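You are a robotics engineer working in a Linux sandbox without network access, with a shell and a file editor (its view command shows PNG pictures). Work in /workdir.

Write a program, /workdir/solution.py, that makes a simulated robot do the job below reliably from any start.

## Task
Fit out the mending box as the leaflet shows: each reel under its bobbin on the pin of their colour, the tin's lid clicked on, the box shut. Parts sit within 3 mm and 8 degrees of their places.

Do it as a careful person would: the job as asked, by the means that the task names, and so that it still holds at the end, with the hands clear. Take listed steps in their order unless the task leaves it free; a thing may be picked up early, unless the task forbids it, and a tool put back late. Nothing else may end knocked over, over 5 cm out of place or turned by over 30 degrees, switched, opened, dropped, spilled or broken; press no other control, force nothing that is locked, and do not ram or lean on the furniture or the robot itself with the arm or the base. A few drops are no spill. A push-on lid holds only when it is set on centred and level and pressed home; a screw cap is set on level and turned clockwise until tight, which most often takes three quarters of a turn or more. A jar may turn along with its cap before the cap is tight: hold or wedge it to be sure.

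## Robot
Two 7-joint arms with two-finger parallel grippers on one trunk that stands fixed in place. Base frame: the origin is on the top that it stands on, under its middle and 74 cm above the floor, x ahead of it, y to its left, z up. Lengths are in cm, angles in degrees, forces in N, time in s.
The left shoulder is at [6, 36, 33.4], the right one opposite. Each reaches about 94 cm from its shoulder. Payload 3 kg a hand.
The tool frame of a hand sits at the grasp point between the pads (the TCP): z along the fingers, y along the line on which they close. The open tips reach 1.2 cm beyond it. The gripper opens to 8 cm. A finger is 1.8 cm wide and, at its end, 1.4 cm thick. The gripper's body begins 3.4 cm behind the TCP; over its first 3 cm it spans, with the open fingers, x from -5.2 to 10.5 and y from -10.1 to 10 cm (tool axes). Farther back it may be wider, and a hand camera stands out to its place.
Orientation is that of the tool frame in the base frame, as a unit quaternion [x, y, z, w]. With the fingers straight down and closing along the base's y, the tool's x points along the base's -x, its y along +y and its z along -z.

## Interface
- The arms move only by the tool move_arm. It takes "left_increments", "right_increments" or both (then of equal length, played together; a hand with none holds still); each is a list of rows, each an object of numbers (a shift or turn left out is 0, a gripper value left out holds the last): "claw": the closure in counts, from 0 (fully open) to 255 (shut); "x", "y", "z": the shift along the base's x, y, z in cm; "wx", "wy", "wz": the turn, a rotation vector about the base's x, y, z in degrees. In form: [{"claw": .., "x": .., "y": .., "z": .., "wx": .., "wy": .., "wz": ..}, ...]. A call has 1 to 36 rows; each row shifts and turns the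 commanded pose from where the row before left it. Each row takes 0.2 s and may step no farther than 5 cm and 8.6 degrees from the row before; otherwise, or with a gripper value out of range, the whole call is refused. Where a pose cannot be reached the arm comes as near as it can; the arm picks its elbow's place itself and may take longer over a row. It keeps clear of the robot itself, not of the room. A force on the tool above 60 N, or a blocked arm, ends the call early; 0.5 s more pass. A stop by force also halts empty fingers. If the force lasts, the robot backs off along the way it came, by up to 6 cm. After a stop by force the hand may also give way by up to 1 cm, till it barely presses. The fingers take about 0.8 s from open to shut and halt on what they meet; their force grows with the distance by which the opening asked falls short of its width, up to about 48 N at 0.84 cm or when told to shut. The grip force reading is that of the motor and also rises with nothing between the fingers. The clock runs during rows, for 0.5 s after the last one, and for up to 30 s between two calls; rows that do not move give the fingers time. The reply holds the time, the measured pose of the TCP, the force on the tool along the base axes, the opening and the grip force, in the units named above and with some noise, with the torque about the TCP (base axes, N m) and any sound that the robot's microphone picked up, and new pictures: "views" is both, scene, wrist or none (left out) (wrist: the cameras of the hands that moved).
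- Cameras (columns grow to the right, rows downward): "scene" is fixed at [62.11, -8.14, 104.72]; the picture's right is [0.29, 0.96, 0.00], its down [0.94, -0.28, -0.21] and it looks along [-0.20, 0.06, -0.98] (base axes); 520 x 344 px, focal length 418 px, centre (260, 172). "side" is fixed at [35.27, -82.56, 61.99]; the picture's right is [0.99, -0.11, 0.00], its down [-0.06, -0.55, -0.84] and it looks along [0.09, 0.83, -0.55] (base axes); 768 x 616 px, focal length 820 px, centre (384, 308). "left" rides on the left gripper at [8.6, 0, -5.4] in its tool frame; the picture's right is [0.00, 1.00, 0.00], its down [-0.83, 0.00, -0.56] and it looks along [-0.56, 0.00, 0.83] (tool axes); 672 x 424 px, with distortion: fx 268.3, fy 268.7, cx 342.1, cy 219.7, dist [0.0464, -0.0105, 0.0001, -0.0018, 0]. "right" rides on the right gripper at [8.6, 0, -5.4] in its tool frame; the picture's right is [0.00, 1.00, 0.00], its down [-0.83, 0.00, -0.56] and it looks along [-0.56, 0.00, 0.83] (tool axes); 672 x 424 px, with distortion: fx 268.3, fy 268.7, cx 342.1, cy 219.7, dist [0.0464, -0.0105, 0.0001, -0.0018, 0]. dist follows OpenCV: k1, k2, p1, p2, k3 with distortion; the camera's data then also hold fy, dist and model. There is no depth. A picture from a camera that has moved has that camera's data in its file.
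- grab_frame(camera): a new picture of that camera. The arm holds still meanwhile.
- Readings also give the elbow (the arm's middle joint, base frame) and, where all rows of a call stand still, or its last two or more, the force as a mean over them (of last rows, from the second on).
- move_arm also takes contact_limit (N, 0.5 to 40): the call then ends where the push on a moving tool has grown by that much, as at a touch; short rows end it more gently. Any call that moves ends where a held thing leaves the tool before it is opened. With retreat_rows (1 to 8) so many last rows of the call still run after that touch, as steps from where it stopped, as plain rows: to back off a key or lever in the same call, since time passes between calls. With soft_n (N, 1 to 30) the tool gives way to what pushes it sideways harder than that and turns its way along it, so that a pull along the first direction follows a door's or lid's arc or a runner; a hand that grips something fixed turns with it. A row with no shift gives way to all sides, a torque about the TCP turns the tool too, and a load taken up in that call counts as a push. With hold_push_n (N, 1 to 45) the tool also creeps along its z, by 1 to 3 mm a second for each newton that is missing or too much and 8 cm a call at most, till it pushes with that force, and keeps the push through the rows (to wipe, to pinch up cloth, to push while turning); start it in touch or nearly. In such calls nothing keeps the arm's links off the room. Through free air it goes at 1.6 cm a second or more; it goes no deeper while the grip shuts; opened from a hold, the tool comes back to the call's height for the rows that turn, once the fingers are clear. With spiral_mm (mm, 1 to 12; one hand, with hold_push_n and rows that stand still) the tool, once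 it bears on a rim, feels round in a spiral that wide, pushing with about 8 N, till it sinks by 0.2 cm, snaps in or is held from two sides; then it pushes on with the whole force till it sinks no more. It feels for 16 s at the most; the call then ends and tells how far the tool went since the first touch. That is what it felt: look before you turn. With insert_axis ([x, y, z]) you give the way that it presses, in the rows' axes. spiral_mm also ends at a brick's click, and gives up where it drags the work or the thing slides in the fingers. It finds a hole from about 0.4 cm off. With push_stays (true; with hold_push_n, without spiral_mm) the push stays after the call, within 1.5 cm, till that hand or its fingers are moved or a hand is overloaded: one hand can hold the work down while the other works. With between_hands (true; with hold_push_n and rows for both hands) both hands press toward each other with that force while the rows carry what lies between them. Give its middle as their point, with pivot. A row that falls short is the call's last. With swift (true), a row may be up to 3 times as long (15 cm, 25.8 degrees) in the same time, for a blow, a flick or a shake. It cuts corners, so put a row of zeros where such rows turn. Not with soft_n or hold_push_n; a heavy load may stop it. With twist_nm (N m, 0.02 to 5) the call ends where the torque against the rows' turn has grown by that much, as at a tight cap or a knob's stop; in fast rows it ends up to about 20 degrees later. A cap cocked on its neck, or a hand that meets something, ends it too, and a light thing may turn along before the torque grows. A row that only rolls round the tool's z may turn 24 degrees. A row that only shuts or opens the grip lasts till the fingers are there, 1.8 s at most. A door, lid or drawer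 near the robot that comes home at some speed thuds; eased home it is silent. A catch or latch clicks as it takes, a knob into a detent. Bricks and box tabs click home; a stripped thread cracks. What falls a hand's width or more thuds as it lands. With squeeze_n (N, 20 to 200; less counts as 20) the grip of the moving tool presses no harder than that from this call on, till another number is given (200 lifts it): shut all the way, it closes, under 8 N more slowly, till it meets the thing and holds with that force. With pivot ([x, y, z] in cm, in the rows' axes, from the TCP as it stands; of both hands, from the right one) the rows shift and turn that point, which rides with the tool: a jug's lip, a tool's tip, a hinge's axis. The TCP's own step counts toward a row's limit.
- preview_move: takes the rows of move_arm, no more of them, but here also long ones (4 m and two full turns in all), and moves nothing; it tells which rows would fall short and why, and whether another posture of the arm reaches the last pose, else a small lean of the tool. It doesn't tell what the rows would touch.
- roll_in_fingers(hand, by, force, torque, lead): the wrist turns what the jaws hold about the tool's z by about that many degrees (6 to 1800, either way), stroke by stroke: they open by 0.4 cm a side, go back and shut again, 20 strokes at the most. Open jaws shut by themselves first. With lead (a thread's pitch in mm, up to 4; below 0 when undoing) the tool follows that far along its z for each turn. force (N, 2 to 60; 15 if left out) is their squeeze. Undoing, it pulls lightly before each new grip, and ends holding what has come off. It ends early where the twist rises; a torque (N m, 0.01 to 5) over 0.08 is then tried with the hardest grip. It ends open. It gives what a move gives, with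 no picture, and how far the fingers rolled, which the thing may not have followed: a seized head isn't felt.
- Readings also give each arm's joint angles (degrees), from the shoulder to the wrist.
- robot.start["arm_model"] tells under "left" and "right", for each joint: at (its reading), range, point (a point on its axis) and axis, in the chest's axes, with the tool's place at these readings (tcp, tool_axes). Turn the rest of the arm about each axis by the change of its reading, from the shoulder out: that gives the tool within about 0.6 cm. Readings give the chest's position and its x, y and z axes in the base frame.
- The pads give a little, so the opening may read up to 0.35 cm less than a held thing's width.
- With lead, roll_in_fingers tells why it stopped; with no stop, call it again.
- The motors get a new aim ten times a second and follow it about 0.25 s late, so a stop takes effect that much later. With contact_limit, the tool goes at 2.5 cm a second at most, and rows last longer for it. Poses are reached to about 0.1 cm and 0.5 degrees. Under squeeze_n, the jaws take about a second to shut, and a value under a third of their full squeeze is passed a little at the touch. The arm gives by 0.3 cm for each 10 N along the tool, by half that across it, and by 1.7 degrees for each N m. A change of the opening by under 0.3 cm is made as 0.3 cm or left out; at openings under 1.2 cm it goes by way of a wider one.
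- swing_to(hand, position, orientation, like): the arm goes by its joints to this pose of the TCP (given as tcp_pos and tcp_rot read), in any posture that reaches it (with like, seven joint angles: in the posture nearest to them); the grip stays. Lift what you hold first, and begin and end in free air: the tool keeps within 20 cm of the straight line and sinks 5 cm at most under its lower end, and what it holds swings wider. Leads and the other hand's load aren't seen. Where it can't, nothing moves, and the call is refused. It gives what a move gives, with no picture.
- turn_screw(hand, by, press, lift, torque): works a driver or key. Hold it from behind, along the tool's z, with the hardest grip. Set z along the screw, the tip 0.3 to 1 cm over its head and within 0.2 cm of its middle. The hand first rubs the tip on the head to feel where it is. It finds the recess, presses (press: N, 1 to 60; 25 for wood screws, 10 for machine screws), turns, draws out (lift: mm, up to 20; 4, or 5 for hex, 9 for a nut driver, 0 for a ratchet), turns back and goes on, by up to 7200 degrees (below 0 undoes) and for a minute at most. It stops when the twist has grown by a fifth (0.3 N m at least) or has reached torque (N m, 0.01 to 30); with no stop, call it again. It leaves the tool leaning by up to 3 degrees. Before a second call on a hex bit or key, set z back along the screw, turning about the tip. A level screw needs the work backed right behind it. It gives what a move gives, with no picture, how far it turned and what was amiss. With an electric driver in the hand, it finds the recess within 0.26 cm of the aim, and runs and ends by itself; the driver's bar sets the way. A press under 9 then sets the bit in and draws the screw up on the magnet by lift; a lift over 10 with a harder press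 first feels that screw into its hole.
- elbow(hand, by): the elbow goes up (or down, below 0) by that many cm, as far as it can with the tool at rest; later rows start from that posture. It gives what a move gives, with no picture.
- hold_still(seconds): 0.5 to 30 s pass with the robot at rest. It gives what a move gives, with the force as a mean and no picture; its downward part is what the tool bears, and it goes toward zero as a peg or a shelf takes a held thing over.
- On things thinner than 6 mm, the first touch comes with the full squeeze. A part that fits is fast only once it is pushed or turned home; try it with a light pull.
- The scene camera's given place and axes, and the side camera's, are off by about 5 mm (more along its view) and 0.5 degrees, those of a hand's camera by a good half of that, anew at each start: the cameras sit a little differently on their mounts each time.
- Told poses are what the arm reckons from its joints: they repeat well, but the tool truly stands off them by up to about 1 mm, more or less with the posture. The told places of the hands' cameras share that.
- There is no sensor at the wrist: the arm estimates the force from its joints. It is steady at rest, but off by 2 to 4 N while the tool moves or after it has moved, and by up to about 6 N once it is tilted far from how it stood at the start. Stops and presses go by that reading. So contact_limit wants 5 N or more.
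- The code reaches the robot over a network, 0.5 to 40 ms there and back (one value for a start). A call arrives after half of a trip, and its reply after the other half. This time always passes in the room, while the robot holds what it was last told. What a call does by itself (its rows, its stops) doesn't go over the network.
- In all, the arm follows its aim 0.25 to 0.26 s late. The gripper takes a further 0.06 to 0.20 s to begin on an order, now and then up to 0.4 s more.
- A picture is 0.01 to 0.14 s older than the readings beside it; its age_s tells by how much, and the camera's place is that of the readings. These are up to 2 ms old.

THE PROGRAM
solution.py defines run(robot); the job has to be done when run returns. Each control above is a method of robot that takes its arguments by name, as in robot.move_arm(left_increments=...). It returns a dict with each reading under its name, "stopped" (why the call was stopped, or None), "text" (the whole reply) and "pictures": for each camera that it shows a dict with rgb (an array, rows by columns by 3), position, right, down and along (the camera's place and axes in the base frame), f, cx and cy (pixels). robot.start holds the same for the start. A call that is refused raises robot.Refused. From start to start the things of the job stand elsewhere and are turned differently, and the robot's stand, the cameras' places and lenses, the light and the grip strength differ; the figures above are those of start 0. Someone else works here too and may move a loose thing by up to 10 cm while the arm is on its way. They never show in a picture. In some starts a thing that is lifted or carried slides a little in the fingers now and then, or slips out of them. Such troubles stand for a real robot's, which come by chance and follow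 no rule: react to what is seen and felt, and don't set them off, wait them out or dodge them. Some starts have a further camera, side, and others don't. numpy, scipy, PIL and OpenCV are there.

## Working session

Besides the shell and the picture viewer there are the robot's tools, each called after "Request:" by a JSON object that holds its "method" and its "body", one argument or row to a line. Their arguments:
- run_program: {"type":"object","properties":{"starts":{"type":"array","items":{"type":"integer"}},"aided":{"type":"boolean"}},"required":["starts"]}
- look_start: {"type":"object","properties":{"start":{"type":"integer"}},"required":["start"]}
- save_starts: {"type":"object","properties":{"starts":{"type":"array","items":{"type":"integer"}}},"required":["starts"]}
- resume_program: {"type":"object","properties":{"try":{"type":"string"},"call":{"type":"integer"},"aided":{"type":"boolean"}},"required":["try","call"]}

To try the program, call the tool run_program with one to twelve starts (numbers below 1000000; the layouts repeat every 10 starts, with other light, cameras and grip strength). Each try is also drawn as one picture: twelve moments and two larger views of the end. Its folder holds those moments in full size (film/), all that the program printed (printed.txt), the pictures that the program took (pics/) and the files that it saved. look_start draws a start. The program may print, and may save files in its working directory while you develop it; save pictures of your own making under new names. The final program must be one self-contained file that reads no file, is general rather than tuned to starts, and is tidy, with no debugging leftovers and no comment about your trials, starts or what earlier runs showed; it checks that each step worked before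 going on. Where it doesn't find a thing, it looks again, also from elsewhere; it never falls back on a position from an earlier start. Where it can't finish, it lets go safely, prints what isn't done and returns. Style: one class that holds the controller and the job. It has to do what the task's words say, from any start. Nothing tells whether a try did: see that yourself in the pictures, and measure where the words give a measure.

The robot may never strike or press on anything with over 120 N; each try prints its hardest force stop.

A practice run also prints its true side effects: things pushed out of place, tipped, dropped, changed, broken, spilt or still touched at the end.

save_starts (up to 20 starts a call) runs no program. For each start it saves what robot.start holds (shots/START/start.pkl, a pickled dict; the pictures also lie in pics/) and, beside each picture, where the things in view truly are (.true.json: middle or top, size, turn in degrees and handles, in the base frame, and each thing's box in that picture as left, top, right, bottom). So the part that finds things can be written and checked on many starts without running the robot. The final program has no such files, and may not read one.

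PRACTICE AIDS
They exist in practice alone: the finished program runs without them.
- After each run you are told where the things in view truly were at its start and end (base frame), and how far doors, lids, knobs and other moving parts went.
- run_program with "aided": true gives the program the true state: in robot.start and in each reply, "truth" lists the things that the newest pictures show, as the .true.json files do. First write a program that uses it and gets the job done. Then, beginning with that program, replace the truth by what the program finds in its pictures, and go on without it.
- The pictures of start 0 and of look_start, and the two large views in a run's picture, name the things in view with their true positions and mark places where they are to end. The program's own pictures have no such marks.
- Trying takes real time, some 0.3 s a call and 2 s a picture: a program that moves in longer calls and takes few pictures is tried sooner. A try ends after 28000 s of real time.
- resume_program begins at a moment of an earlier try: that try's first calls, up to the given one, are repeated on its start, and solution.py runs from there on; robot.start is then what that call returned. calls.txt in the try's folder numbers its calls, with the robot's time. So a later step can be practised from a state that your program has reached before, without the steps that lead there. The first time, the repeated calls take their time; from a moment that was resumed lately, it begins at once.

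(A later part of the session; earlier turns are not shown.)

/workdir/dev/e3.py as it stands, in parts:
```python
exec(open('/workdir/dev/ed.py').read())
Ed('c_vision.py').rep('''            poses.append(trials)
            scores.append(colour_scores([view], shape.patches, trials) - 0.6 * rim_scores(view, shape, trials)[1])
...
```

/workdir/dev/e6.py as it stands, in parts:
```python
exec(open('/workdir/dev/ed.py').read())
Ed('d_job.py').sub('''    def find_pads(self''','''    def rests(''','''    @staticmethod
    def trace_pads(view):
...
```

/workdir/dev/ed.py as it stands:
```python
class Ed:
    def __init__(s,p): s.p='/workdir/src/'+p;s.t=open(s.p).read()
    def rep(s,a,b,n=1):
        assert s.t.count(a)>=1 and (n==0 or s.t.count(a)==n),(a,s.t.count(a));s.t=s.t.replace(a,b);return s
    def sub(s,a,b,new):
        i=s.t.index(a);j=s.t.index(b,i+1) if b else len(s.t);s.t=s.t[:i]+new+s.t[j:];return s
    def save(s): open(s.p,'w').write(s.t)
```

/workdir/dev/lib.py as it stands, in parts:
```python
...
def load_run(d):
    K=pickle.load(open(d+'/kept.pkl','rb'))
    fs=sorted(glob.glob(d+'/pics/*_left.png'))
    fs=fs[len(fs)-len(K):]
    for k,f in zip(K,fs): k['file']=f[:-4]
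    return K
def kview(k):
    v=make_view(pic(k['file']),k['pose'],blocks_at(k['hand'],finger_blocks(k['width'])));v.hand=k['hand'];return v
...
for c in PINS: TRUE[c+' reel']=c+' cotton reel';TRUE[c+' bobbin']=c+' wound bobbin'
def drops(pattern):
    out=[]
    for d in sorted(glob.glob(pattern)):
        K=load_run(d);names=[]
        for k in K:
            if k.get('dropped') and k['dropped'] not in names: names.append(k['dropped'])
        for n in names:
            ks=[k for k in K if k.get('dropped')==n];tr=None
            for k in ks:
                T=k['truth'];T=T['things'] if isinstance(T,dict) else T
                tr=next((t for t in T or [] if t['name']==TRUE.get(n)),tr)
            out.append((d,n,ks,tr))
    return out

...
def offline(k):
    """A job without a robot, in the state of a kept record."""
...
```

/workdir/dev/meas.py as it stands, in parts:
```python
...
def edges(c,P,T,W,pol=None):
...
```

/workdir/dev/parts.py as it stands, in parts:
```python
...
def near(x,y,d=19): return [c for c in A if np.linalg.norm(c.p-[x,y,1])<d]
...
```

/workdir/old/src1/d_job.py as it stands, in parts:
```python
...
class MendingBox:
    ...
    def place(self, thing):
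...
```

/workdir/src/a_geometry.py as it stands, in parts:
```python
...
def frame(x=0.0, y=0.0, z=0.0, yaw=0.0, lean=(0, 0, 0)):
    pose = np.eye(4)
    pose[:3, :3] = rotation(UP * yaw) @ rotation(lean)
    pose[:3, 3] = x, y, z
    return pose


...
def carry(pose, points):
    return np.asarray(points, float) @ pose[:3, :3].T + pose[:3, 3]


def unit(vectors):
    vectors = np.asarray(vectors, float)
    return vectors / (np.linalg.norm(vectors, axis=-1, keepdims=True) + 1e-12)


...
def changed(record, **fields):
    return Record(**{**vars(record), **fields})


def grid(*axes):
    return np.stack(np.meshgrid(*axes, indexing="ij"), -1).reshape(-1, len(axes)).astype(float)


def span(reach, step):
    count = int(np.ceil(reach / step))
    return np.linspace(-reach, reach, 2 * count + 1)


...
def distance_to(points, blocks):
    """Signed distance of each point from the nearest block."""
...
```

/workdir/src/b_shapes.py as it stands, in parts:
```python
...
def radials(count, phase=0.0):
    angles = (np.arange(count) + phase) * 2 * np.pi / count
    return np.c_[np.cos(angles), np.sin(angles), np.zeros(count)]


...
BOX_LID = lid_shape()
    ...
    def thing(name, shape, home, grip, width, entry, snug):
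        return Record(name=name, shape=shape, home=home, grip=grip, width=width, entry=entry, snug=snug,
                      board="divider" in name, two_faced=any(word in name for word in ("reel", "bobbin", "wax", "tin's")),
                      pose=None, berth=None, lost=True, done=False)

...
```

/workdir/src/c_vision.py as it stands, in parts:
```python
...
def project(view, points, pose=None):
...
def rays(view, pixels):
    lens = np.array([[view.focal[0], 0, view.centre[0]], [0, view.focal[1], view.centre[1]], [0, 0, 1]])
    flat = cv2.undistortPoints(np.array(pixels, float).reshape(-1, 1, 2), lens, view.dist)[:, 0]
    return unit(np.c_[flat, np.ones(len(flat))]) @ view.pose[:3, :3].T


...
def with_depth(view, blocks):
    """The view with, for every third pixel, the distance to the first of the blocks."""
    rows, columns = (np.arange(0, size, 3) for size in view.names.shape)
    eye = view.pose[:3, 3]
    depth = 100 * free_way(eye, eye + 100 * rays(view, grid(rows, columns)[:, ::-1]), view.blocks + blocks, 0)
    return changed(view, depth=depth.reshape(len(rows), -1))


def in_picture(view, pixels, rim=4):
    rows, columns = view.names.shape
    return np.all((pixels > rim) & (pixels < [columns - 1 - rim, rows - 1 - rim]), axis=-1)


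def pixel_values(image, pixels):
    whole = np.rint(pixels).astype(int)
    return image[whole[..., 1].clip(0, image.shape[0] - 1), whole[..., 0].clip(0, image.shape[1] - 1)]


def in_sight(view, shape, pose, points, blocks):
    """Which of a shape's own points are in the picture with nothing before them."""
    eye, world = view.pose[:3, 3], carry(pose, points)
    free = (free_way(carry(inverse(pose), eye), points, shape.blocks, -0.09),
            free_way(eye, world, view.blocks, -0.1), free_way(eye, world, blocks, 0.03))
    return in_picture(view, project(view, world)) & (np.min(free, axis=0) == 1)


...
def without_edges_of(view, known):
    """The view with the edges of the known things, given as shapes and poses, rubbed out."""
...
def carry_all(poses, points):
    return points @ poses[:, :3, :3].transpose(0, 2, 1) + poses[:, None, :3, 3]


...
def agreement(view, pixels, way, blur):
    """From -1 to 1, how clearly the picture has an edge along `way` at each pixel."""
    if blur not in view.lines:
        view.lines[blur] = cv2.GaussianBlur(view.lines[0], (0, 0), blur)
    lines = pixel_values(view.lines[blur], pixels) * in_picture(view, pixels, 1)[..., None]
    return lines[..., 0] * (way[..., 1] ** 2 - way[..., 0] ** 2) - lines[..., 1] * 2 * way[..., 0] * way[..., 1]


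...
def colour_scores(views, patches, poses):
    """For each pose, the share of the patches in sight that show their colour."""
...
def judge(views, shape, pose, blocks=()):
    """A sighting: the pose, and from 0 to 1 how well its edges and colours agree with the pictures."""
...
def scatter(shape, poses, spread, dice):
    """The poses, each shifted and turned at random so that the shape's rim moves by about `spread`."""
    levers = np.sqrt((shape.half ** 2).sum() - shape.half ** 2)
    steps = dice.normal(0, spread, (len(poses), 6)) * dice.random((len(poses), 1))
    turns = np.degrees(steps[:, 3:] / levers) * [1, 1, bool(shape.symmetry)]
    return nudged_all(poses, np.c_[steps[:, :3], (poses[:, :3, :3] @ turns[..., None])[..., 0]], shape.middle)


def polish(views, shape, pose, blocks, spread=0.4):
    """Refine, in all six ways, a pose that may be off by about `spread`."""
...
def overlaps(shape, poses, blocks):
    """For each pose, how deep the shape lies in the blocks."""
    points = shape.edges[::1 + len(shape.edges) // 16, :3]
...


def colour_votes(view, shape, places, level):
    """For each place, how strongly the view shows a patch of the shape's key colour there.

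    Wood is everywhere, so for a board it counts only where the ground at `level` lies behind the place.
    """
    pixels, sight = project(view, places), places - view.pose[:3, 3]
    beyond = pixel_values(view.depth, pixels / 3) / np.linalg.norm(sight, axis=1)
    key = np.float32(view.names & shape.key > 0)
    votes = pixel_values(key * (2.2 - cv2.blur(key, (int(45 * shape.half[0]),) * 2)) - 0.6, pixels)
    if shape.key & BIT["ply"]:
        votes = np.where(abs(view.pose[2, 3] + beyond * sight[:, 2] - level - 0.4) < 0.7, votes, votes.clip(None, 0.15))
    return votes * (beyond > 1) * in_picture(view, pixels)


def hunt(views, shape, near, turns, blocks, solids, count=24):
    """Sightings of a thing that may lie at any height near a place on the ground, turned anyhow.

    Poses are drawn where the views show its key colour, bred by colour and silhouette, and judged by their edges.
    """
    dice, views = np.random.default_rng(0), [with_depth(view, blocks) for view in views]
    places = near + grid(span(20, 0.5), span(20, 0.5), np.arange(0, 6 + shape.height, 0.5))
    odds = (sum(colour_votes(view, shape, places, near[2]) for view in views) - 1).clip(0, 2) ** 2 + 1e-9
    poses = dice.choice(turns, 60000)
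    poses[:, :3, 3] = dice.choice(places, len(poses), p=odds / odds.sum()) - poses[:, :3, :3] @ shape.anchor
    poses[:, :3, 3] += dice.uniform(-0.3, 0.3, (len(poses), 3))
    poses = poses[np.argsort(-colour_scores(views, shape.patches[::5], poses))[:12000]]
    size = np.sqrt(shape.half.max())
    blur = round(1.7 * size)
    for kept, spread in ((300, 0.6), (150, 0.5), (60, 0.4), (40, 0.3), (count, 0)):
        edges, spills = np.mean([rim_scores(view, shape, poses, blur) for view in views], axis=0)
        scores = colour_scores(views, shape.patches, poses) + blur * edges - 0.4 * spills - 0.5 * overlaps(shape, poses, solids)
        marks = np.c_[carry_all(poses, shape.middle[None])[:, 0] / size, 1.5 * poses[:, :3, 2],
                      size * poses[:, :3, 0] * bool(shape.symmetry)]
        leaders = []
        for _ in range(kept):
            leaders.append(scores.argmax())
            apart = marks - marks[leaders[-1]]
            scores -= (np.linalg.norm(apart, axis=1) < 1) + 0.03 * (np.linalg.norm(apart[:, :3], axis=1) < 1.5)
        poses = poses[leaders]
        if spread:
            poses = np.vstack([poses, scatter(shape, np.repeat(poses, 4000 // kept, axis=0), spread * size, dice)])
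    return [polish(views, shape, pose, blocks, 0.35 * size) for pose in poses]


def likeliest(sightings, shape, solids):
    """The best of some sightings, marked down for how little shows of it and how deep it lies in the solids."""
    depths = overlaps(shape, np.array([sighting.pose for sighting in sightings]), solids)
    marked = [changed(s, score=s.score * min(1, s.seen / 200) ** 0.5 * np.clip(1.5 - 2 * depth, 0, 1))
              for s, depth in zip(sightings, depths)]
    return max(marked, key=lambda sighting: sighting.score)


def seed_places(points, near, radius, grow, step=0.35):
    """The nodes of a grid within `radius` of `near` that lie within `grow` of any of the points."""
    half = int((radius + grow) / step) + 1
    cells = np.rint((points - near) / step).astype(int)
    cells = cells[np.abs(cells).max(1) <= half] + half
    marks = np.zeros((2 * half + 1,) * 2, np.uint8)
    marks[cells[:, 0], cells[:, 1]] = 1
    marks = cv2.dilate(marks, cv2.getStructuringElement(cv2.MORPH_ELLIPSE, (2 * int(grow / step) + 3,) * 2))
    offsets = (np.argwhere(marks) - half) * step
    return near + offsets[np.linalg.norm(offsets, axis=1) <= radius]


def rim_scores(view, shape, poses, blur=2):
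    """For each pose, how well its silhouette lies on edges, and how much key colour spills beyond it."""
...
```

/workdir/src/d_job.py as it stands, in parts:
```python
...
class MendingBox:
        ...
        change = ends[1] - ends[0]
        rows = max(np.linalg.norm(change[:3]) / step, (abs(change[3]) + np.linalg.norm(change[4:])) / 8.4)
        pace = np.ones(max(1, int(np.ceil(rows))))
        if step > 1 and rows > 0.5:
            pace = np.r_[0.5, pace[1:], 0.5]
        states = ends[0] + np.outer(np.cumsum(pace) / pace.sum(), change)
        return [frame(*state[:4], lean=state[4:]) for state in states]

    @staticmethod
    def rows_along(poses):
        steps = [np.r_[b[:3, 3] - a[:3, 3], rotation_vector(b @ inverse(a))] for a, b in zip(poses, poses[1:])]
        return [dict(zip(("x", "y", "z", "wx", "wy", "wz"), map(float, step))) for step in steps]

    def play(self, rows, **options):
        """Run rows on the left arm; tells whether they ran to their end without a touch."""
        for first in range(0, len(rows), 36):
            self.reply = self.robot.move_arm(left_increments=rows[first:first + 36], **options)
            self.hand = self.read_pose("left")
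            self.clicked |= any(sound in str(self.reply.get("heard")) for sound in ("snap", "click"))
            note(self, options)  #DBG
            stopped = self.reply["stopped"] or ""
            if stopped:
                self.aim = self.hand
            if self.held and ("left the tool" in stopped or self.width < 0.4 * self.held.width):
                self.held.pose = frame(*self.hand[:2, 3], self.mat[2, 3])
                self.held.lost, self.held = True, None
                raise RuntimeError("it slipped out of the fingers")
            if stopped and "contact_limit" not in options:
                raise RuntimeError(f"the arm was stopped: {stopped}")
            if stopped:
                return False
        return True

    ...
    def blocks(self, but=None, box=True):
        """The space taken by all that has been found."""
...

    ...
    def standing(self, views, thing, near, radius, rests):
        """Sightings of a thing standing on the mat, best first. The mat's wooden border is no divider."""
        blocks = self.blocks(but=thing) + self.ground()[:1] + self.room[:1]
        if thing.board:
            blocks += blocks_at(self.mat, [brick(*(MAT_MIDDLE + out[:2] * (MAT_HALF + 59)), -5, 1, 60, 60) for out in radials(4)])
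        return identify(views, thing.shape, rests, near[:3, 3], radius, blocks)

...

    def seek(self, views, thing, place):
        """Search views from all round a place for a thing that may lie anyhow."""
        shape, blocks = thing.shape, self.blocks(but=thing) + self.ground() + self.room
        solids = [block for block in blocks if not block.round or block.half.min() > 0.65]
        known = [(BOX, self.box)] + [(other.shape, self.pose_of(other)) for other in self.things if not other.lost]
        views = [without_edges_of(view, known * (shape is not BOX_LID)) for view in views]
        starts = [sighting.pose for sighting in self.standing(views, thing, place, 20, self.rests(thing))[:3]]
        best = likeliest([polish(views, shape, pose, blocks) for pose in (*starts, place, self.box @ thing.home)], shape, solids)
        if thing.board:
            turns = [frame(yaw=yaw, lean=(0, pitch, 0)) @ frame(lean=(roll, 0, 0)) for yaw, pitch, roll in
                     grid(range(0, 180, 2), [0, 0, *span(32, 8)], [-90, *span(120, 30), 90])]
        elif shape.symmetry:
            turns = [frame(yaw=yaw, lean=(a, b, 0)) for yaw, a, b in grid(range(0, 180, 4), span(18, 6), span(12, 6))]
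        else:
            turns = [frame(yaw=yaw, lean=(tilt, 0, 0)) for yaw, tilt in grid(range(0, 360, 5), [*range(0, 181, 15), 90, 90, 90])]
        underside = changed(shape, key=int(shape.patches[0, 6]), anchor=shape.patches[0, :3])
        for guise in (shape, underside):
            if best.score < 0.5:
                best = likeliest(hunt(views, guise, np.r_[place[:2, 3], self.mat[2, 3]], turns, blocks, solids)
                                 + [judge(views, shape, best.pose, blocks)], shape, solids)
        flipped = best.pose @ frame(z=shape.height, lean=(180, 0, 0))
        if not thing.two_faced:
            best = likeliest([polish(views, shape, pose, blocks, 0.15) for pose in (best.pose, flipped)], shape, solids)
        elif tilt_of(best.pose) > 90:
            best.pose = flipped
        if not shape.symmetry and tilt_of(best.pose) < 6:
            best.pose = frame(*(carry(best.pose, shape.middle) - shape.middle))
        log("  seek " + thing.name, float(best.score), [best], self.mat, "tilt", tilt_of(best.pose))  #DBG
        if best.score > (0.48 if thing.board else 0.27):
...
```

View /workdir/dev/a.png

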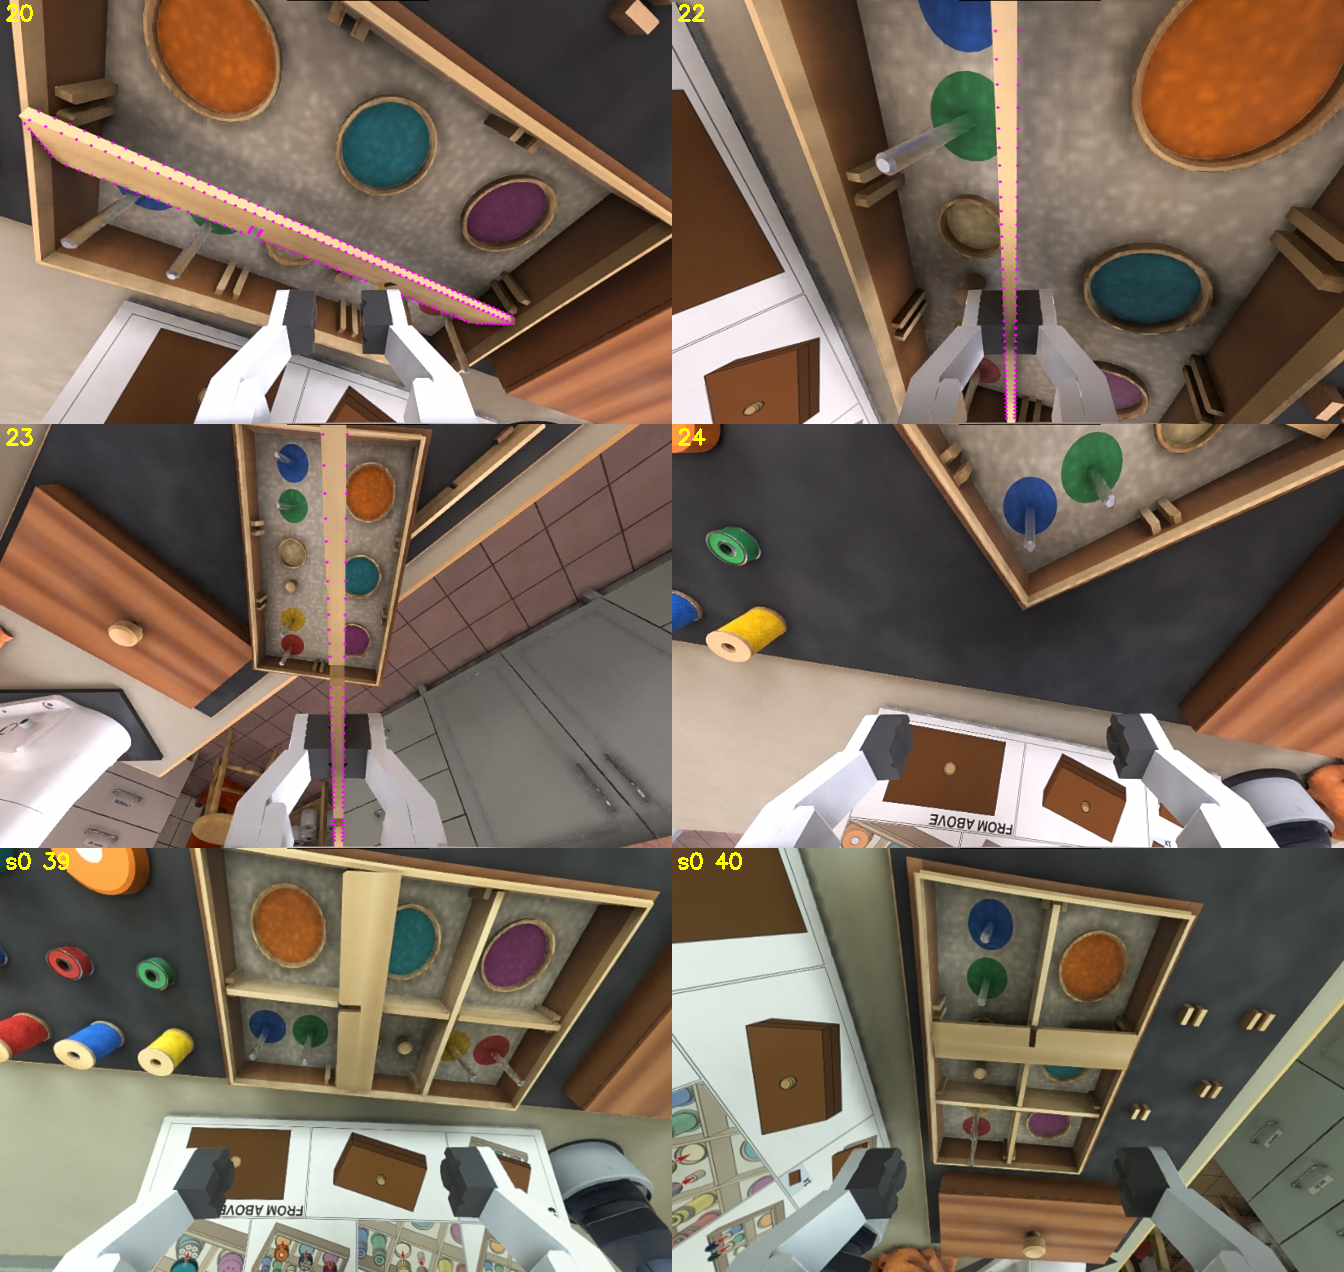

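```bash
cd /workdir && cat dev/t8.py; for r in runs/014_start{1,3,5,6,7}; do echo "#### $r"; grep -E "seek|drag |TROUBLE" $r/log.txt | sed -e 's/  */ /g' -e 's/axis \[[^]]*\]//' -e 's/ divider//' | cut -c1-110; done; echo; grep -E "seek|drag |TROUBLE|right" runs/014_start2/log.txt | sed -e 's/  */ /g' -e 's/axis \[[^]]*\]//' -e 's/ divider//' | cut -c1-130 | tail -14
```

```text
exec(open('/workdir/dev/lib.py').read())
# t8.py pattern... : repeat every logged seek offline
import re,multiprocessing as mp
cv2.setNumThreads(1)
def cases(patterns):
    out=[]
    for p in patterns:
        p,_,only=p.partition(':')
        for d in sorted(glob.glob(p)):
            for l in open(d+'/log.txt'):
                m=re.match(r'\[v(\d+)\]\s+seek (.+?) (\d\.\d\d) e',l)
                if m and (not only or m[1] in only.split(',')): out.append((d,int(m[1]),m[2],m[3]))
    return out
def case(c):
    d,i,n,was=c;K=load_run(d);ks=K[i-3:i+1];j=offline(ks[-1]);t=j.T[n];t.lost=True;views=[kview(k) for k in ks];t0=time.time()
    place=t.pose if t.pose is not None and np.hypot(*(t.pose-ks[-1]['hand'])[:2,3])<3 else frame(*ks[-1]['hand'][:2,3],j.mat[2,3])
    j.seek(views,t,place)
    name=TRUE.get(n,n.replace('first ','').replace('second ',''));m=carry(t.pose,t.shape.middle);errs=[]
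    for k in ks:
        T=k.get('truth') or [];T=T['things'] if isinstance(T,dict) else T
        errs+=[(round(float(np.linalg.norm(m-x['centre'])),2),x.get('tilt')) for x in T if x['name']==name]
    blocks=j.blocks(but=t);vs=sorted(views,key=lambda v:-len(outline(v,t.shape,t.pose,blocks)))[:2]
    im=np.hstack([crop(v,t.shape,t.pose,blocks,140 if t.shape.symmetry else 70,280) for v in vs])
    return f'{d[5:]} v{i} {time.time()-t0:.0f}s was {was}{LOGGED[-1][6:]} err {min(errs,key=lambda e:e[0]) if errs else None}',cv2.putText(im,f'{d[14:]}:{i}',(3,18),0,.6,(0,255,255),2)
if __name__=='__main__':
    R=mp.Pool(2).map(case,cases(sys.argv[1:]),1)
    for o,_ in R: print(o)
    sheet([im for _,im in R][:12],3,'dev/a.png')
#### runs/014_start1
[v11] TROUBLE DROPPED
[v19] seek long 0.67 e0.67 c1.00 [ 0.01 -13.04 0.01] yaw 0.2  tilt 0.38
[v28] TROUBLE DROPPED
[v36] seek first short 0.85 e0.86 c0.99 [ 9.23 -16.15 0.25] yaw 11.3  tilt 73.60
[v44] seek first short 0.69 e0.70 c0.98 [ 11.18 -18.61 -0.03] yaw -180.0  tilt 0.65
[v53] TROUBLE DROPPED
[v61] seek second short 0.50 e0.50 c1.00 [-21.05 -7.67 3.77] yaw 85.7  tilt 60.01
[v62] TROUBLE it is no longer where it was
[v70] seek second short 0.38 e0.43 c0.89 [ -2.34 -12.13 1.82] yaw 37.4  tilt 47.11
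[v74] seek second short 0.42 e0.42 c1.00 [-20.64 -2.29 3.6 ] yaw 84.8  tilt 55.48
[v78] seek second short 0.37 e0.40 c0.98 [12.82 0.01 0.89] yaw 89.6  tilt 1.05
[v82] seek second short 0.73 e0.74 c0.99 [ -0.77 -12.64 2.19] yaw 35.7  tilt 75.92
[v90] seek second short 0.82 e0.83 c0.99 [ -7.3 -18.48 0.04] yaw 179.6  tilt 0.19
#### runs/014_start3
[v11] TROUBLE DROPPED
[v19] seek long 0.68 e0.68 c1.00 [ 0.03 -13.03 0.03] yaw -0.1  tilt 0.05
[v28] TROUBLE DROPPED
[v36] seek first short 0.59 e0.61 c0.97 [-0.33 -2.8 3.94] yaw 67.2  tilt 92.40
[v44] seek first short 0.71 e0.72 c0.98 [ 11.06 -18.57 0.05] yaw 179.9  tilt 0.34
[v53] TROUBLE DROPPED
[v61] seek second short 0.74 e0.77 c0.97 [ -2.86 -12.89 1.42] yaw -3.6  tilt 112.36
[v61] drag [-1.57 -1.39 0. ] [0. 0. 1.96] 4.80
[v65] seek second short 0.77 e0.79 c0.98 [ -3.77 -13.85 1.06] yaw 0.7  tilt 89.95
[v73] seek second short 0.81 e0.82 c0.99 [ -7.22 -18.52 0.06] yaw 180.0  tilt 0.11
#### runs/014_start5
[v11] TROUBLE DROPPED
[v19] seek long 0.57 e0.57 c1.00 [-0.48 0.21 2.25] yaw -1.2  tilt 8.05
[v28] TROUBLE DROPPED
[v36] seek first short 0.55 e0.55 c1.00 [-4.19 -1.56 3.8 ] yaw 59.3  tilt 90.35
[v44] seek first short 0.65 e0.66 c0.99 [ 11.09 -18.49 0.04] yaw -0.4  tilt 0.27
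[v53] TROUBLE DROPPED
[v61] seek second short 0.71 e0.73 c0.97 [ -2.6 -12.78 1.5 ] yaw 2.6  tilt 115.23
[v61] drag [-1.42 -1.55 0. ] [0. 0. 2.03] 4.79
[v65] seek second short 0.71 e0.71 c0.99 [ -3.32 -13.17 1.68] yaw -0.5  tilt 117.87
[v66] TROUBLE the fingers met something on their way down
[v74] seek second short 0.77 e0.77 c0.99 [ -3.33 -12.85 1.35] yaw -0.9  tilt 112.26
[v74] drag [-0.03 -2.1 0. ] [0. 0. 1.96] 4.70
[v78] seek second short 0.73 e0.75 c0.98 [ -3.34 -13.64 0.93] yaw 2.3  tilt 87.61
[v86] seek second short 0.76 e0.77 c0.99 [ -7.19 -18.28 1.45] yaw -0.1  tilt 114.53
[v89] TROUBLE it slipped out of the fingers
[v97] seek second short 0.70 e0.72 c0.97 [ -1.92 -16.94 1.32] yaw 86.8  tilt 110.84
[v99] TROUBLE the grip missed it
[v107] seek second short 0.64 e0.65 c0.99 [ -3.37 -16.84 0. ] yaw 87.2  tilt 0.19
[v116] TROUBLE it did not go into its guides
[v125] seek second short 0.72 e0.72 c1.00 [ -7.12 -18.31 2.99] yaw 131.0  DOWN tilt 179.53
[v133] seek second short 0.73 e0.74 c0.99 [ -7.12 -18.31 -0. ] yaw 179.9  tilt 0.30
#### runs/014_start6
[v11] TROUBLE DROPPED
[v19] seek long 0.88 e0.88 c1.00 [-0.01 -8.98 0.23] yaw -0.1  tilt 87.36
[v19] drag [ 4.8 -0.01 0. ] [0. 0. 1.47] 4.73
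[v23] seek long 0.83 e0.83 c1.00 [ 4.09 -9.16 0.31] yaw -0.3  tilt 89.32
[v31] seek long 0.75 e0.75 c1.00 [ -0.06 -13.01 0.07] yaw 0.1  tilt 0.98
[v40] TROUBLE DROPPED
[v48] seek first short 0.23 e0.28 c0.83 [1.72 7.4 8.37] yaw -5.9  DOWN tilt 156.38
[v52] seek first short 0.56 e0.56 c1.00 [-3.68 -0.82 3.97] yaw 78.5  tilt 94.35
[v60] seek first short 0.74 e0.74 c0.99 [ 11.2 -18.58 0.04] yaw 0.1  tilt 0.82
[v69] TROUBLE DROPPED
[v77] seek second short 0.62 e0.63 c0.97 [ -0.73 -13.91 3.08] yaw -25.2  DOWN tilt 179.43
[v85] seek second short 0.83 e0.84 c0.98 [ -7.22 -18.55 0.09] yaw 0.1  tilt 1.00
#### runs/014_start7
[v11] TROUBLE DROPPED
[v19] seek long 0.71 e0.71 c1.00 [ 0.09 -12.94 0.09] yaw -0.0  tilt 0.22
[v28] TROUBLE DROPPED
[v36] seek first short 0.79 e0.79 c1.00 [ 10.96 -18.26 0.56] yaw 1.8  tilt 8.56
[v45] TROUBLE DROPPED
[v53] seek second short 0.59 e0.59 c1.00 [-1.16 -6.31 3.01] yaw 31.1  tilt 86.61
[v61] seek second short 0.83 e0.84 c0.99 [ -7.26 -18.5 0.16] yaw 0.0  tilt 0.34

[v85] TROUBLE it slipped out of the fingers
[v93] seek first short 0.67 e0.70 c0.96 [ 3.88 -7.78 1.24] yaw 16.0  tilt 90.14
[v93] drag [1.46 2.62 0. ] [0. 0. 1.41] 3.42
[v97] seek first short 0.57 e0.57 c1.00 [-17.49 -5.72 5.48] yaw 82.7  tilt 58.23
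[v98] TROUBLE it is no longer where it was
[v106] seek first short 0.37 e0.40 c0.92 [-29.59 3.36 3.95] yaw 84.9  tilt 37.04
[v110] seek first short 0.59 e0.62 c0.96 [ 5.14 -5.79 1.33] yaw 20.0  tilt 91.08
[v110] drag [1.22 0.44 0. ] [0. 0. 1.43] 3.79
[v114] seek first short 0.57 e0.59 c0.97 [ 6.21 -5.5 1.3 ] yaw 18.8  tilt 89.29
[v114] drag [1.23 0.42 0. ] [0. 0. 1.43] 3.82
[v118] seek first short 0.63 e0.65 c0.97 [ 7.28 -5.19 1.3 ] yaw 17.8  tilt 89.62
[v118] drag [-1.24 -0.4 0. ] [0. 0. 1.42] 3.75
[v122] seek first short 0.58 e0.58 c0.99 [ 6.12 -5.58 1.26] yaw 17.8  tilt 89.51
[v123] TROUBLE the fingers met something on their way down
```

```bash
cd /workdir && cat > dev/t15.py <<'E'
exec(open('/workdir/dev/lib.py').read())
def hs(views,t,j,pose=None):
    out=[];pose=t.pose if pose is None else pose
    for v in views:
        P=t.shape.patches
        if t.shape is BOX_LID: P=P[:24]
        P=P[in_sight(v,t.shape,pose,P[:,:3],j.blocks(but=t))]
        hsv=cv2.cvtColor(cv2.GaussianBlur(v.image,(0,0),.7)/255,cv2.COLOR_RGB2HSV)
        out.append(pixel_values(hsv,project(v,carry(pose,P[:,:3]))))
    o=np.vstack(out);return f"h{np.percentile(o[:,0],[10,50,90]).round()} s{np.percentile(o[:,1],[10,50,90])}"
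for d in sorted(glob.glob('runs/012_*'))[:7]+sorted(glob.glob('runs/014_*')):
    K=load_run(d);j=offline(K[9]);V=[kview(k) for k in K[:9]]
    if j.T['long divider'].lost or j.T["box's lid"].lost: continue
    x=''
    for dd,i,n in (('014_start1',36,'first'),('014_start3',36,'first'),('014_start5',36,'first'),('014_start6',52,'first'),('014_start7',53,'second'),('014_start2',36,'first')):
        if dd in d:
            j2=offline(K[i+1]);x=hs([kview(k) for k in K[i-3:i+1]],j2.T[n+' short divider'],j2)
    print(d[9:],'lid',hs(V,j.T["box's lid"],j),'div',hs(V,j.T['long divider'],j),'flat',x)
E
python3 dev/t15.py
```

```text
start20 lid h[27. 29. 29.] s[0.55 0.59 0.63] div h[34. 35. 41.] s[0.43 0.6  0.64] flat 
start21 lid h[22. 24. 26.] s[0.51 0.56 0.59] div h[29. 31. 35.] s[0.34 0.57 0.63] flat 
start22 lid h[22. 25. 26.] s[0.48 0.53 0.55] div h[23. 26. 33.] s[0.3  0.48 0.53] flat 
start23 lid h[23. 25. 26.] s[0.57 0.62 0.65] div h[29. 30. 37.] s[0.34 0.56 0.61] flat 
start24 lid h[18. 20. 22.] s[0.53 0.58 0.6 ] div h[24. 26. 29.] s[0.39 0.47 0.53] flat 
start25 lid h[29. 31. 32.] s[0.5  0.54 0.57] div h[35. 37. 45.] s[0.31 0.49 0.54] flat 
start26 lid h[32. 34. 36.] s[0.48 0.53 0.57] div h[33. 36. 47.] s[0.12 0.51 0.6 ] flat 
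start0 lid h[25. 28. 29.] s[0.46 0.52 0.56] div h[34. 35. 45.] s[0.28 0.49 0.55] flat 
start1 lid h[29. 31. 32.] s[0.55 0.59 0.63] div h[34. 36. 44.] s[0.36 0.58 0.62] flat h[39. 61. 70.] s[0.17 0.22 0.45]
start2 lid h[29. 31. 33.] s[0.43 0.49 0.52] div h[30. 32. 40.] s[0.2  0.5  0.57] flat h[34. 37. 39.] s[0.32 0.4  0.44]
start3 lid h[17. 20. 21.] s[0.47 0.52 0.55] div h[27. 29. 36.] s[0.29 0.52 0.57] flat h[33. 36. 39.] s[0.27 0.31 0.38]
start4 lid h[19. 21. 22.] s[0.52 0.58 0.61] div h[27. 29. 32.] s[0.34 0.51 0.57] flat 
start5 lid h[17. 19. 20.] s[0.54 0.58 0.61] div h[23. 25. 32.] s[0.37 0.6  0.65] flat h[27. 28. 35.] s[0.33 0.4  0.45]
start6 lid h[20. 22. 23.] s[0.58 0.62 0.65] div h[28. 29. 35.] s[0.39 0.57 0.62] flat h[32. 33. 34.] s[0.41 0.45 0.48]
start7 lid h[28. 30. 31.] s[0.55 0.59 0.62] div h[30. 32. 42.] s[0.36 0.55 0.6 ] flat h[34. 35. 43.] s[0.41 0.5  0.54]
```

```bash
cd /workdir && cat > /tmp/e4.py <<'E'
exec(open('/workdir/dev/ed.py').read())
e=Ed('c_vision.py')
e.rep('''def colour_votes(''','''def drops(shape, poses, blocks, count):
    """For each pose, how far one side of the shape is from anything that it could rest on."""
    points = carry_all(poses, shape.edges[::1 + len(shape.edges) // count, :3])
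    sides = (points - carry_all(poses, shape.middle[None])) @ radials(6).T > -0.6
    return np.where(sides, distance_to(points, blocks)[..., None], 9).min(1).max(1).clip(0, 3)


def colour_votes(''')
e.rep('''        scores = colour_scores(views, shape.patches, poses) + blur * edges - 0.4 * spills - 0.5 * overlaps(shape, poses, solids)
''','''        scores = colour_scores(views, shape.patches, poses) + blur * edges - 0.4 * spills
        scores -= 0.5 * overlaps(shape, poses, solids) + 0.2 * (drops(shape, poses, blocks, 30) - 0.8).clip(0)
''')
e.sub('def likeliest(','def seed_places(','''def likeliest(sightings, shape, blocks, solids):
    """The best of some sightings, marked down if little shows of it, if it lies in the solids, or if it floats."""
    poses = np.array([sighting.pose for sighting in sightings])
    marks = (1.5 - 2 * overlaps(shape, poses, solids)).clip(0, 1) * (1.25 - drops(shape, poses, blocks, 400) / 2).clip(0.5, 1)
    marked = [changed(s, score=s.score * min(1, s.seen / 200) ** 0.5 * mark) for s, mark in zip(sightings, marks)]
    return max(marked, key=lambda sighting: sighting.score)


''').save()
e=Ed('d_job.py')
e.rep('shape, solids)','shape, blocks, solids)',3).save()
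E
python3 /tmp/e4.py; sed -i 's/^def drops(pattern)/def dropped(pattern)/' dev/lib.py; time python3 dev/t8.py runs/014_start0:42,55 runs/014_start1:61,70 runs/014_start6:48 runs/014_start2:97,106 | cut -c1-170
```

```text
014_start0 v42 43s was 0.52 second short divider 0.22 e0.51 c0.44 n219 [-17.12   2.32   5.03] yaw 74 tilt 117.12 err (3.06, 90)
014_start0 v55 45s was 0.43 second short divider 0.40 e0.40 c1.00 n284 [-18.83  -3.77   0.87] yaw 98 tilt 50.20 err (14.1, 0)
014_start1 v61 43s was 0.50 second short divider 0.47 e0.47 c1.00 n260 [-18.02  -6.44   5.4 ] yaw 85 tilt 120.64 err (6.76, 0)
014_start1 v70 46s was 0.38 second short divider 0.35 e0.40 c0.93 n285 [ -1.6  -12.09   1.49] yaw 31 tilt 45.59 err (18.07, 0)
014_start6 v48 43s was 0.23 first short divider 0.11 e0.34 c1.00 n170 [-8.73 10.82  0.27] yaw -0 tilt 60.28 err (3.17, 96)
014_start2 v97 38s was 0.57 first short divider 0.55 e0.56 c0.97 n449 [ 5.21 -5.77  1.22] yaw 20 tilt 88.16 err (0.15, 90)
014_start2 v106 42s was 0.37 first short divider 0.34 e0.36 c0.95 n403 [-27.97  -6.21   6.59] yaw 62 tilt 144.30 err (16.31, 0)
real	2m52.026s
user	4m49.405s
sys	0m9.930s
```

```bash
cd /workdir && python3 -c "
import cv2;print(cv2.__version__, cv2.createLineSegmentDetector())" && cat > /tmp/e5.py <<'E'
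exec(open('/workdir/dev/ed.py').read())
e=Ed('c_vision.py')
e.sub('def colour_votes(','def likeliest(','''def colour_seeds(views, shape, near, turns):
    """Poses in the given turns, drawn at random where the views show a patch of the shape's key colour."""
    dice = np.random.default_rng(0)
    places, votes = near + grid(span(20, 0.5), span(20, 0.5), np.arange(0, 6 + shape.height, 0.5)), 0
    for view in views:
        pixels, key = project(view, places), np.float32(view.names & shape.key > 0)
        clear = np.linalg.norm(places - view.pose[:3, 3], axis=1) < pixel_values(view.depth, pixels / 3)
        patchy = key * (2.2 - cv2.blur(key, (int(45 * shape.half[0]),) * 2)) - 0.6
        votes += pixel_values(patchy, pixels) * clear * in_picture(view, pixels)
    odds = (votes - 1).clip(0, 2) ** 2 + 1e-9
    poses = dice.choice(turns, 60000)
    poses[:, :3, 3] = dice.choice(places, len(poses), p=odds / odds.sum()) - poses[:, :3, :3] @ shape.anchor
    poses[:, :3, 3] += dice.uniform(-0.3, 0.3, (len(poses), 3))
    return poses


def straight_edges(views, level, blocks):
    """Straight edges above a level and outside the blocks, as pairs of ends, those that the views agree on first."""
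    heights, found = level + grid(*[np.arange(0.2, 7.5, 0.15)] * 2), []
    for view in views:
        segments = cv2.createLineSegmentDetector(cv2.LSD_REFINE_NONE).detect(np.uint8(view.image[..., 1]))[0]
        for ends in segments.reshape(-1, 2, 2):
            way, ways = ends[1] - ends[0], rays(view, ends)
            if np.hypot(*way) < 40 or ways[:, 2].max() > -0.4:
                continue
            if agreement(view, np.linspace(*ends, 12), unit(way), 0).mean() < 0.4:
                continue
            tips = view.pose[:3, 3] + ways * (heights - view.pose[2, 3])[..., None] / ways[:, 2:]
            points, scores = np.linspace(tips[:, 0], tips[:, 1], 10, axis=1), 0
            for other in views:
                pixels = project(other, points)
                scores += agreement(other, pixels, unit(pixels[:, -1:] - pixels[:, :1]), 0.7).mean(1).clip(0)
            best = points[scores.argmax()]
            if np.median(distance_to(best, blocks)) > 0.2:
                found.append((scores.max() * min(np.linalg.norm(best[-1] - best[0]), 8) ** 0.3, best[[0, -1]]))
    return [ends for _, ends in sorted(found, key=lambda each: -each[0])]


def edge_seeds(shape, edges):
    """Poses of a board that put one of its long edges on one of the given edges."""
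    poses = [np.zeros((0, 4, 4))]
    for a, b in edges:
        x, y, z = b - a
        line = frame(*(a + b) / 2, np.degrees(np.arctan2(y, x)), (0, -np.degrees(np.arctan2(z, np.hypot(x, y))), 0))
        play = max(shape.half[0] - np.linalg.norm(b - a) / 2, 0) + 0.5
        rolls = np.array([line @ frame(lean=(roll, 0, 0)) for roll in range(0, 360, 12)])
        slides = np.array([frame(*at) for at in grid(span(play, 0.5), [-0.2, 0.2], [-shape.height])])
        poses.append((rolls[:, None] @ slides).reshape(-1, 4, 4))
    return np.vstack(poses)


def hunt(views, shape, poses, spread, blocks, solids, count=24):
    """Sightings from seed poses that are off by about `spread`: bred by colour and silhouette, judged by their edges."""
    if len(poses) == 0:
        return []
    dice, blur = np.random.default_rng(0), max(round(2.8 * spread), 1.5)
    size = np.sqrt(shape.half.max())
    poses = poses[np.argsort(-colour_scores(views, shape.patches[::5], poses))[:12000]]
    for kept, share in ((300, 1), (150, 0.8), (60, 0.65), (40, 0.5), (count, 0)):
        edges, spills = np.mean([rim_scores(view, shape, poses, blur) for view in views], axis=0)
        scores = colour_scores(views, shape.patches, poses) + max(blur, 2) * edges - 0.4 * spills
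        scores -= 0.5 * overlaps(shape, poses, solids) + 0.2 * (drops(shape, poses, blocks, 30) - 0.8).clip(0)
        marks = np.c_[carry_all(poses, shape.middle[None])[:, 0] / size, 1.5 * poses[:, :3, 2],
                      size * poses[:, :3, 0] * bool(shape.symmetry)]
        leaders = []
        for _ in range(kept):
            leaders.append(scores.argmax())
            apart = marks - marks[leaders[-1]]
            scores -= (np.linalg.norm(apart, axis=1) < 1) + 0.03 * (np.linalg.norm(apart[:, :3], axis=1) < 1.5)
        poses = poses[leaders]
        if share:
            poses = np.vstack([poses, scatter(shape, np.repeat(poses, 4000 // kept, axis=0), share * spread, dice)])
    return [polish(views, shape, pose, blocks, 0.6 * spread) for pose in poses]


''').save()
e=Ed('d_job.py')
e.sub('        if thing.board:\n            turns =','        flipped = best.pose','''        for seeds, spread in self.seeds(views, thing, np.r_[place[:2, 3], self.mat[2, 3]], blocks):
            if best.score < 0.5 + 0.15 * thing.board:
                sightings = hunt(views, shape, seeds, spread, blocks, solids) + [judge(views, shape, best.pose, blocks)]
                best = likeliest(sightings, shape, blocks, solids)
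''')
e.rep('views = [without_edges_of(view, known * (shape is not BOX_LID)) for view in views]','views = [with_depth(without_edges_of(view, known * (shape is not BOX_LID)), blocks) for view in views]')
e.rep('''    def seek(self''','''    @staticmethod
    def seeds(views, thing, near, blocks):
        """Sets of rough poses for a thing that may lie anyhow near a place on the mat, and how rough they are."""
        shape = thing.shape
        if thing.board:
            yield edge_seeds(shape, straight_edges(views, near[2], blocks)[:24]), 0.5
        elif shape is BOX_LID:
            turns = [frame(yaw=yaw, lean=(a, b, 0)) for yaw, a, b in grid(range(0, 180, 4), span(18, 6), span(12, 6))]
            yield colour_seeds(views, shape, near, turns), 2.1
        else:
            tilts = [*range(0, 181, 15), 90, 90, 90]
            turns = [frame(yaw=yaw, lean=(tilt, 0, 0)) for yaw, tilt in grid(range(0, 360, 5), tilts)]
            underside = changed(shape, key=int(shape.patches[0, 6]), anchor=shape.patches[0, :3])
            for guise in (shape, underside):
                yield colour_seeds(views, guise, near, turns), 0.6 * np.sqrt(shape.half.max())

    def seek(self''').save()
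E
python3 /tmp/e5.py; time python3 dev/t8.py runs/014_start0:42,55 runs/014_start1:61,70 runs/014_start6:48 runs/014_start2:97,106 | cut -c1-170
```

```text
4.12.0 < cv2.LineSegmentDetector 0x7f970b258c10>
014_start0 v42 26s was 0.52 second short divider 0.31 e0.32 c0.99 n474 [4.32 1.46 3.67] yaw -82 tilt 89.80 err (3.06, 90)
014_start0 v55 25s was 0.43 second short divider 0.39 e0.39 c1.00 n517 [ 4.44 -0.05  3.74] yaw 97 tilt 90.07 err (14.1, 0)
014_start1 v61 28s was 0.50 second short divider 0.68 e0.68 c1.00 n399 [ -0.75 -12.66   2.26] yaw -145 tilt 77.43 err (0.1, 77)
014_start1 v70 23s was 0.38 second short divider 0.75 e0.75 c1.00 n360 [ -0.82 -12.51   2.2 ] yaw 35 tilt 77.19 err (0.08, 77)
014_start6 v48 30s was 0.23 first short divider 0.57 e0.57 c1.00 n524 [-3.67 -0.81  4.01] yaw -101 tilt 94.50 err (0.17, 96)
014_start2 v97 26s was 0.57 first short divider 0.55 e0.56 c0.97 n447 [ 5.21 -5.77  1.22] yaw -160 tilt 88.16 err (0.15, 90)
014_start2 v106 22s was 0.37 first short divider 0.37 e0.38 c0.96 n324 [ 4.67 -6.08  1.45] yaw -162 tilt 90.85 err (16.31, 0)
real	1m41.479s
user	2m50.582s
sys	0m8.283s
```

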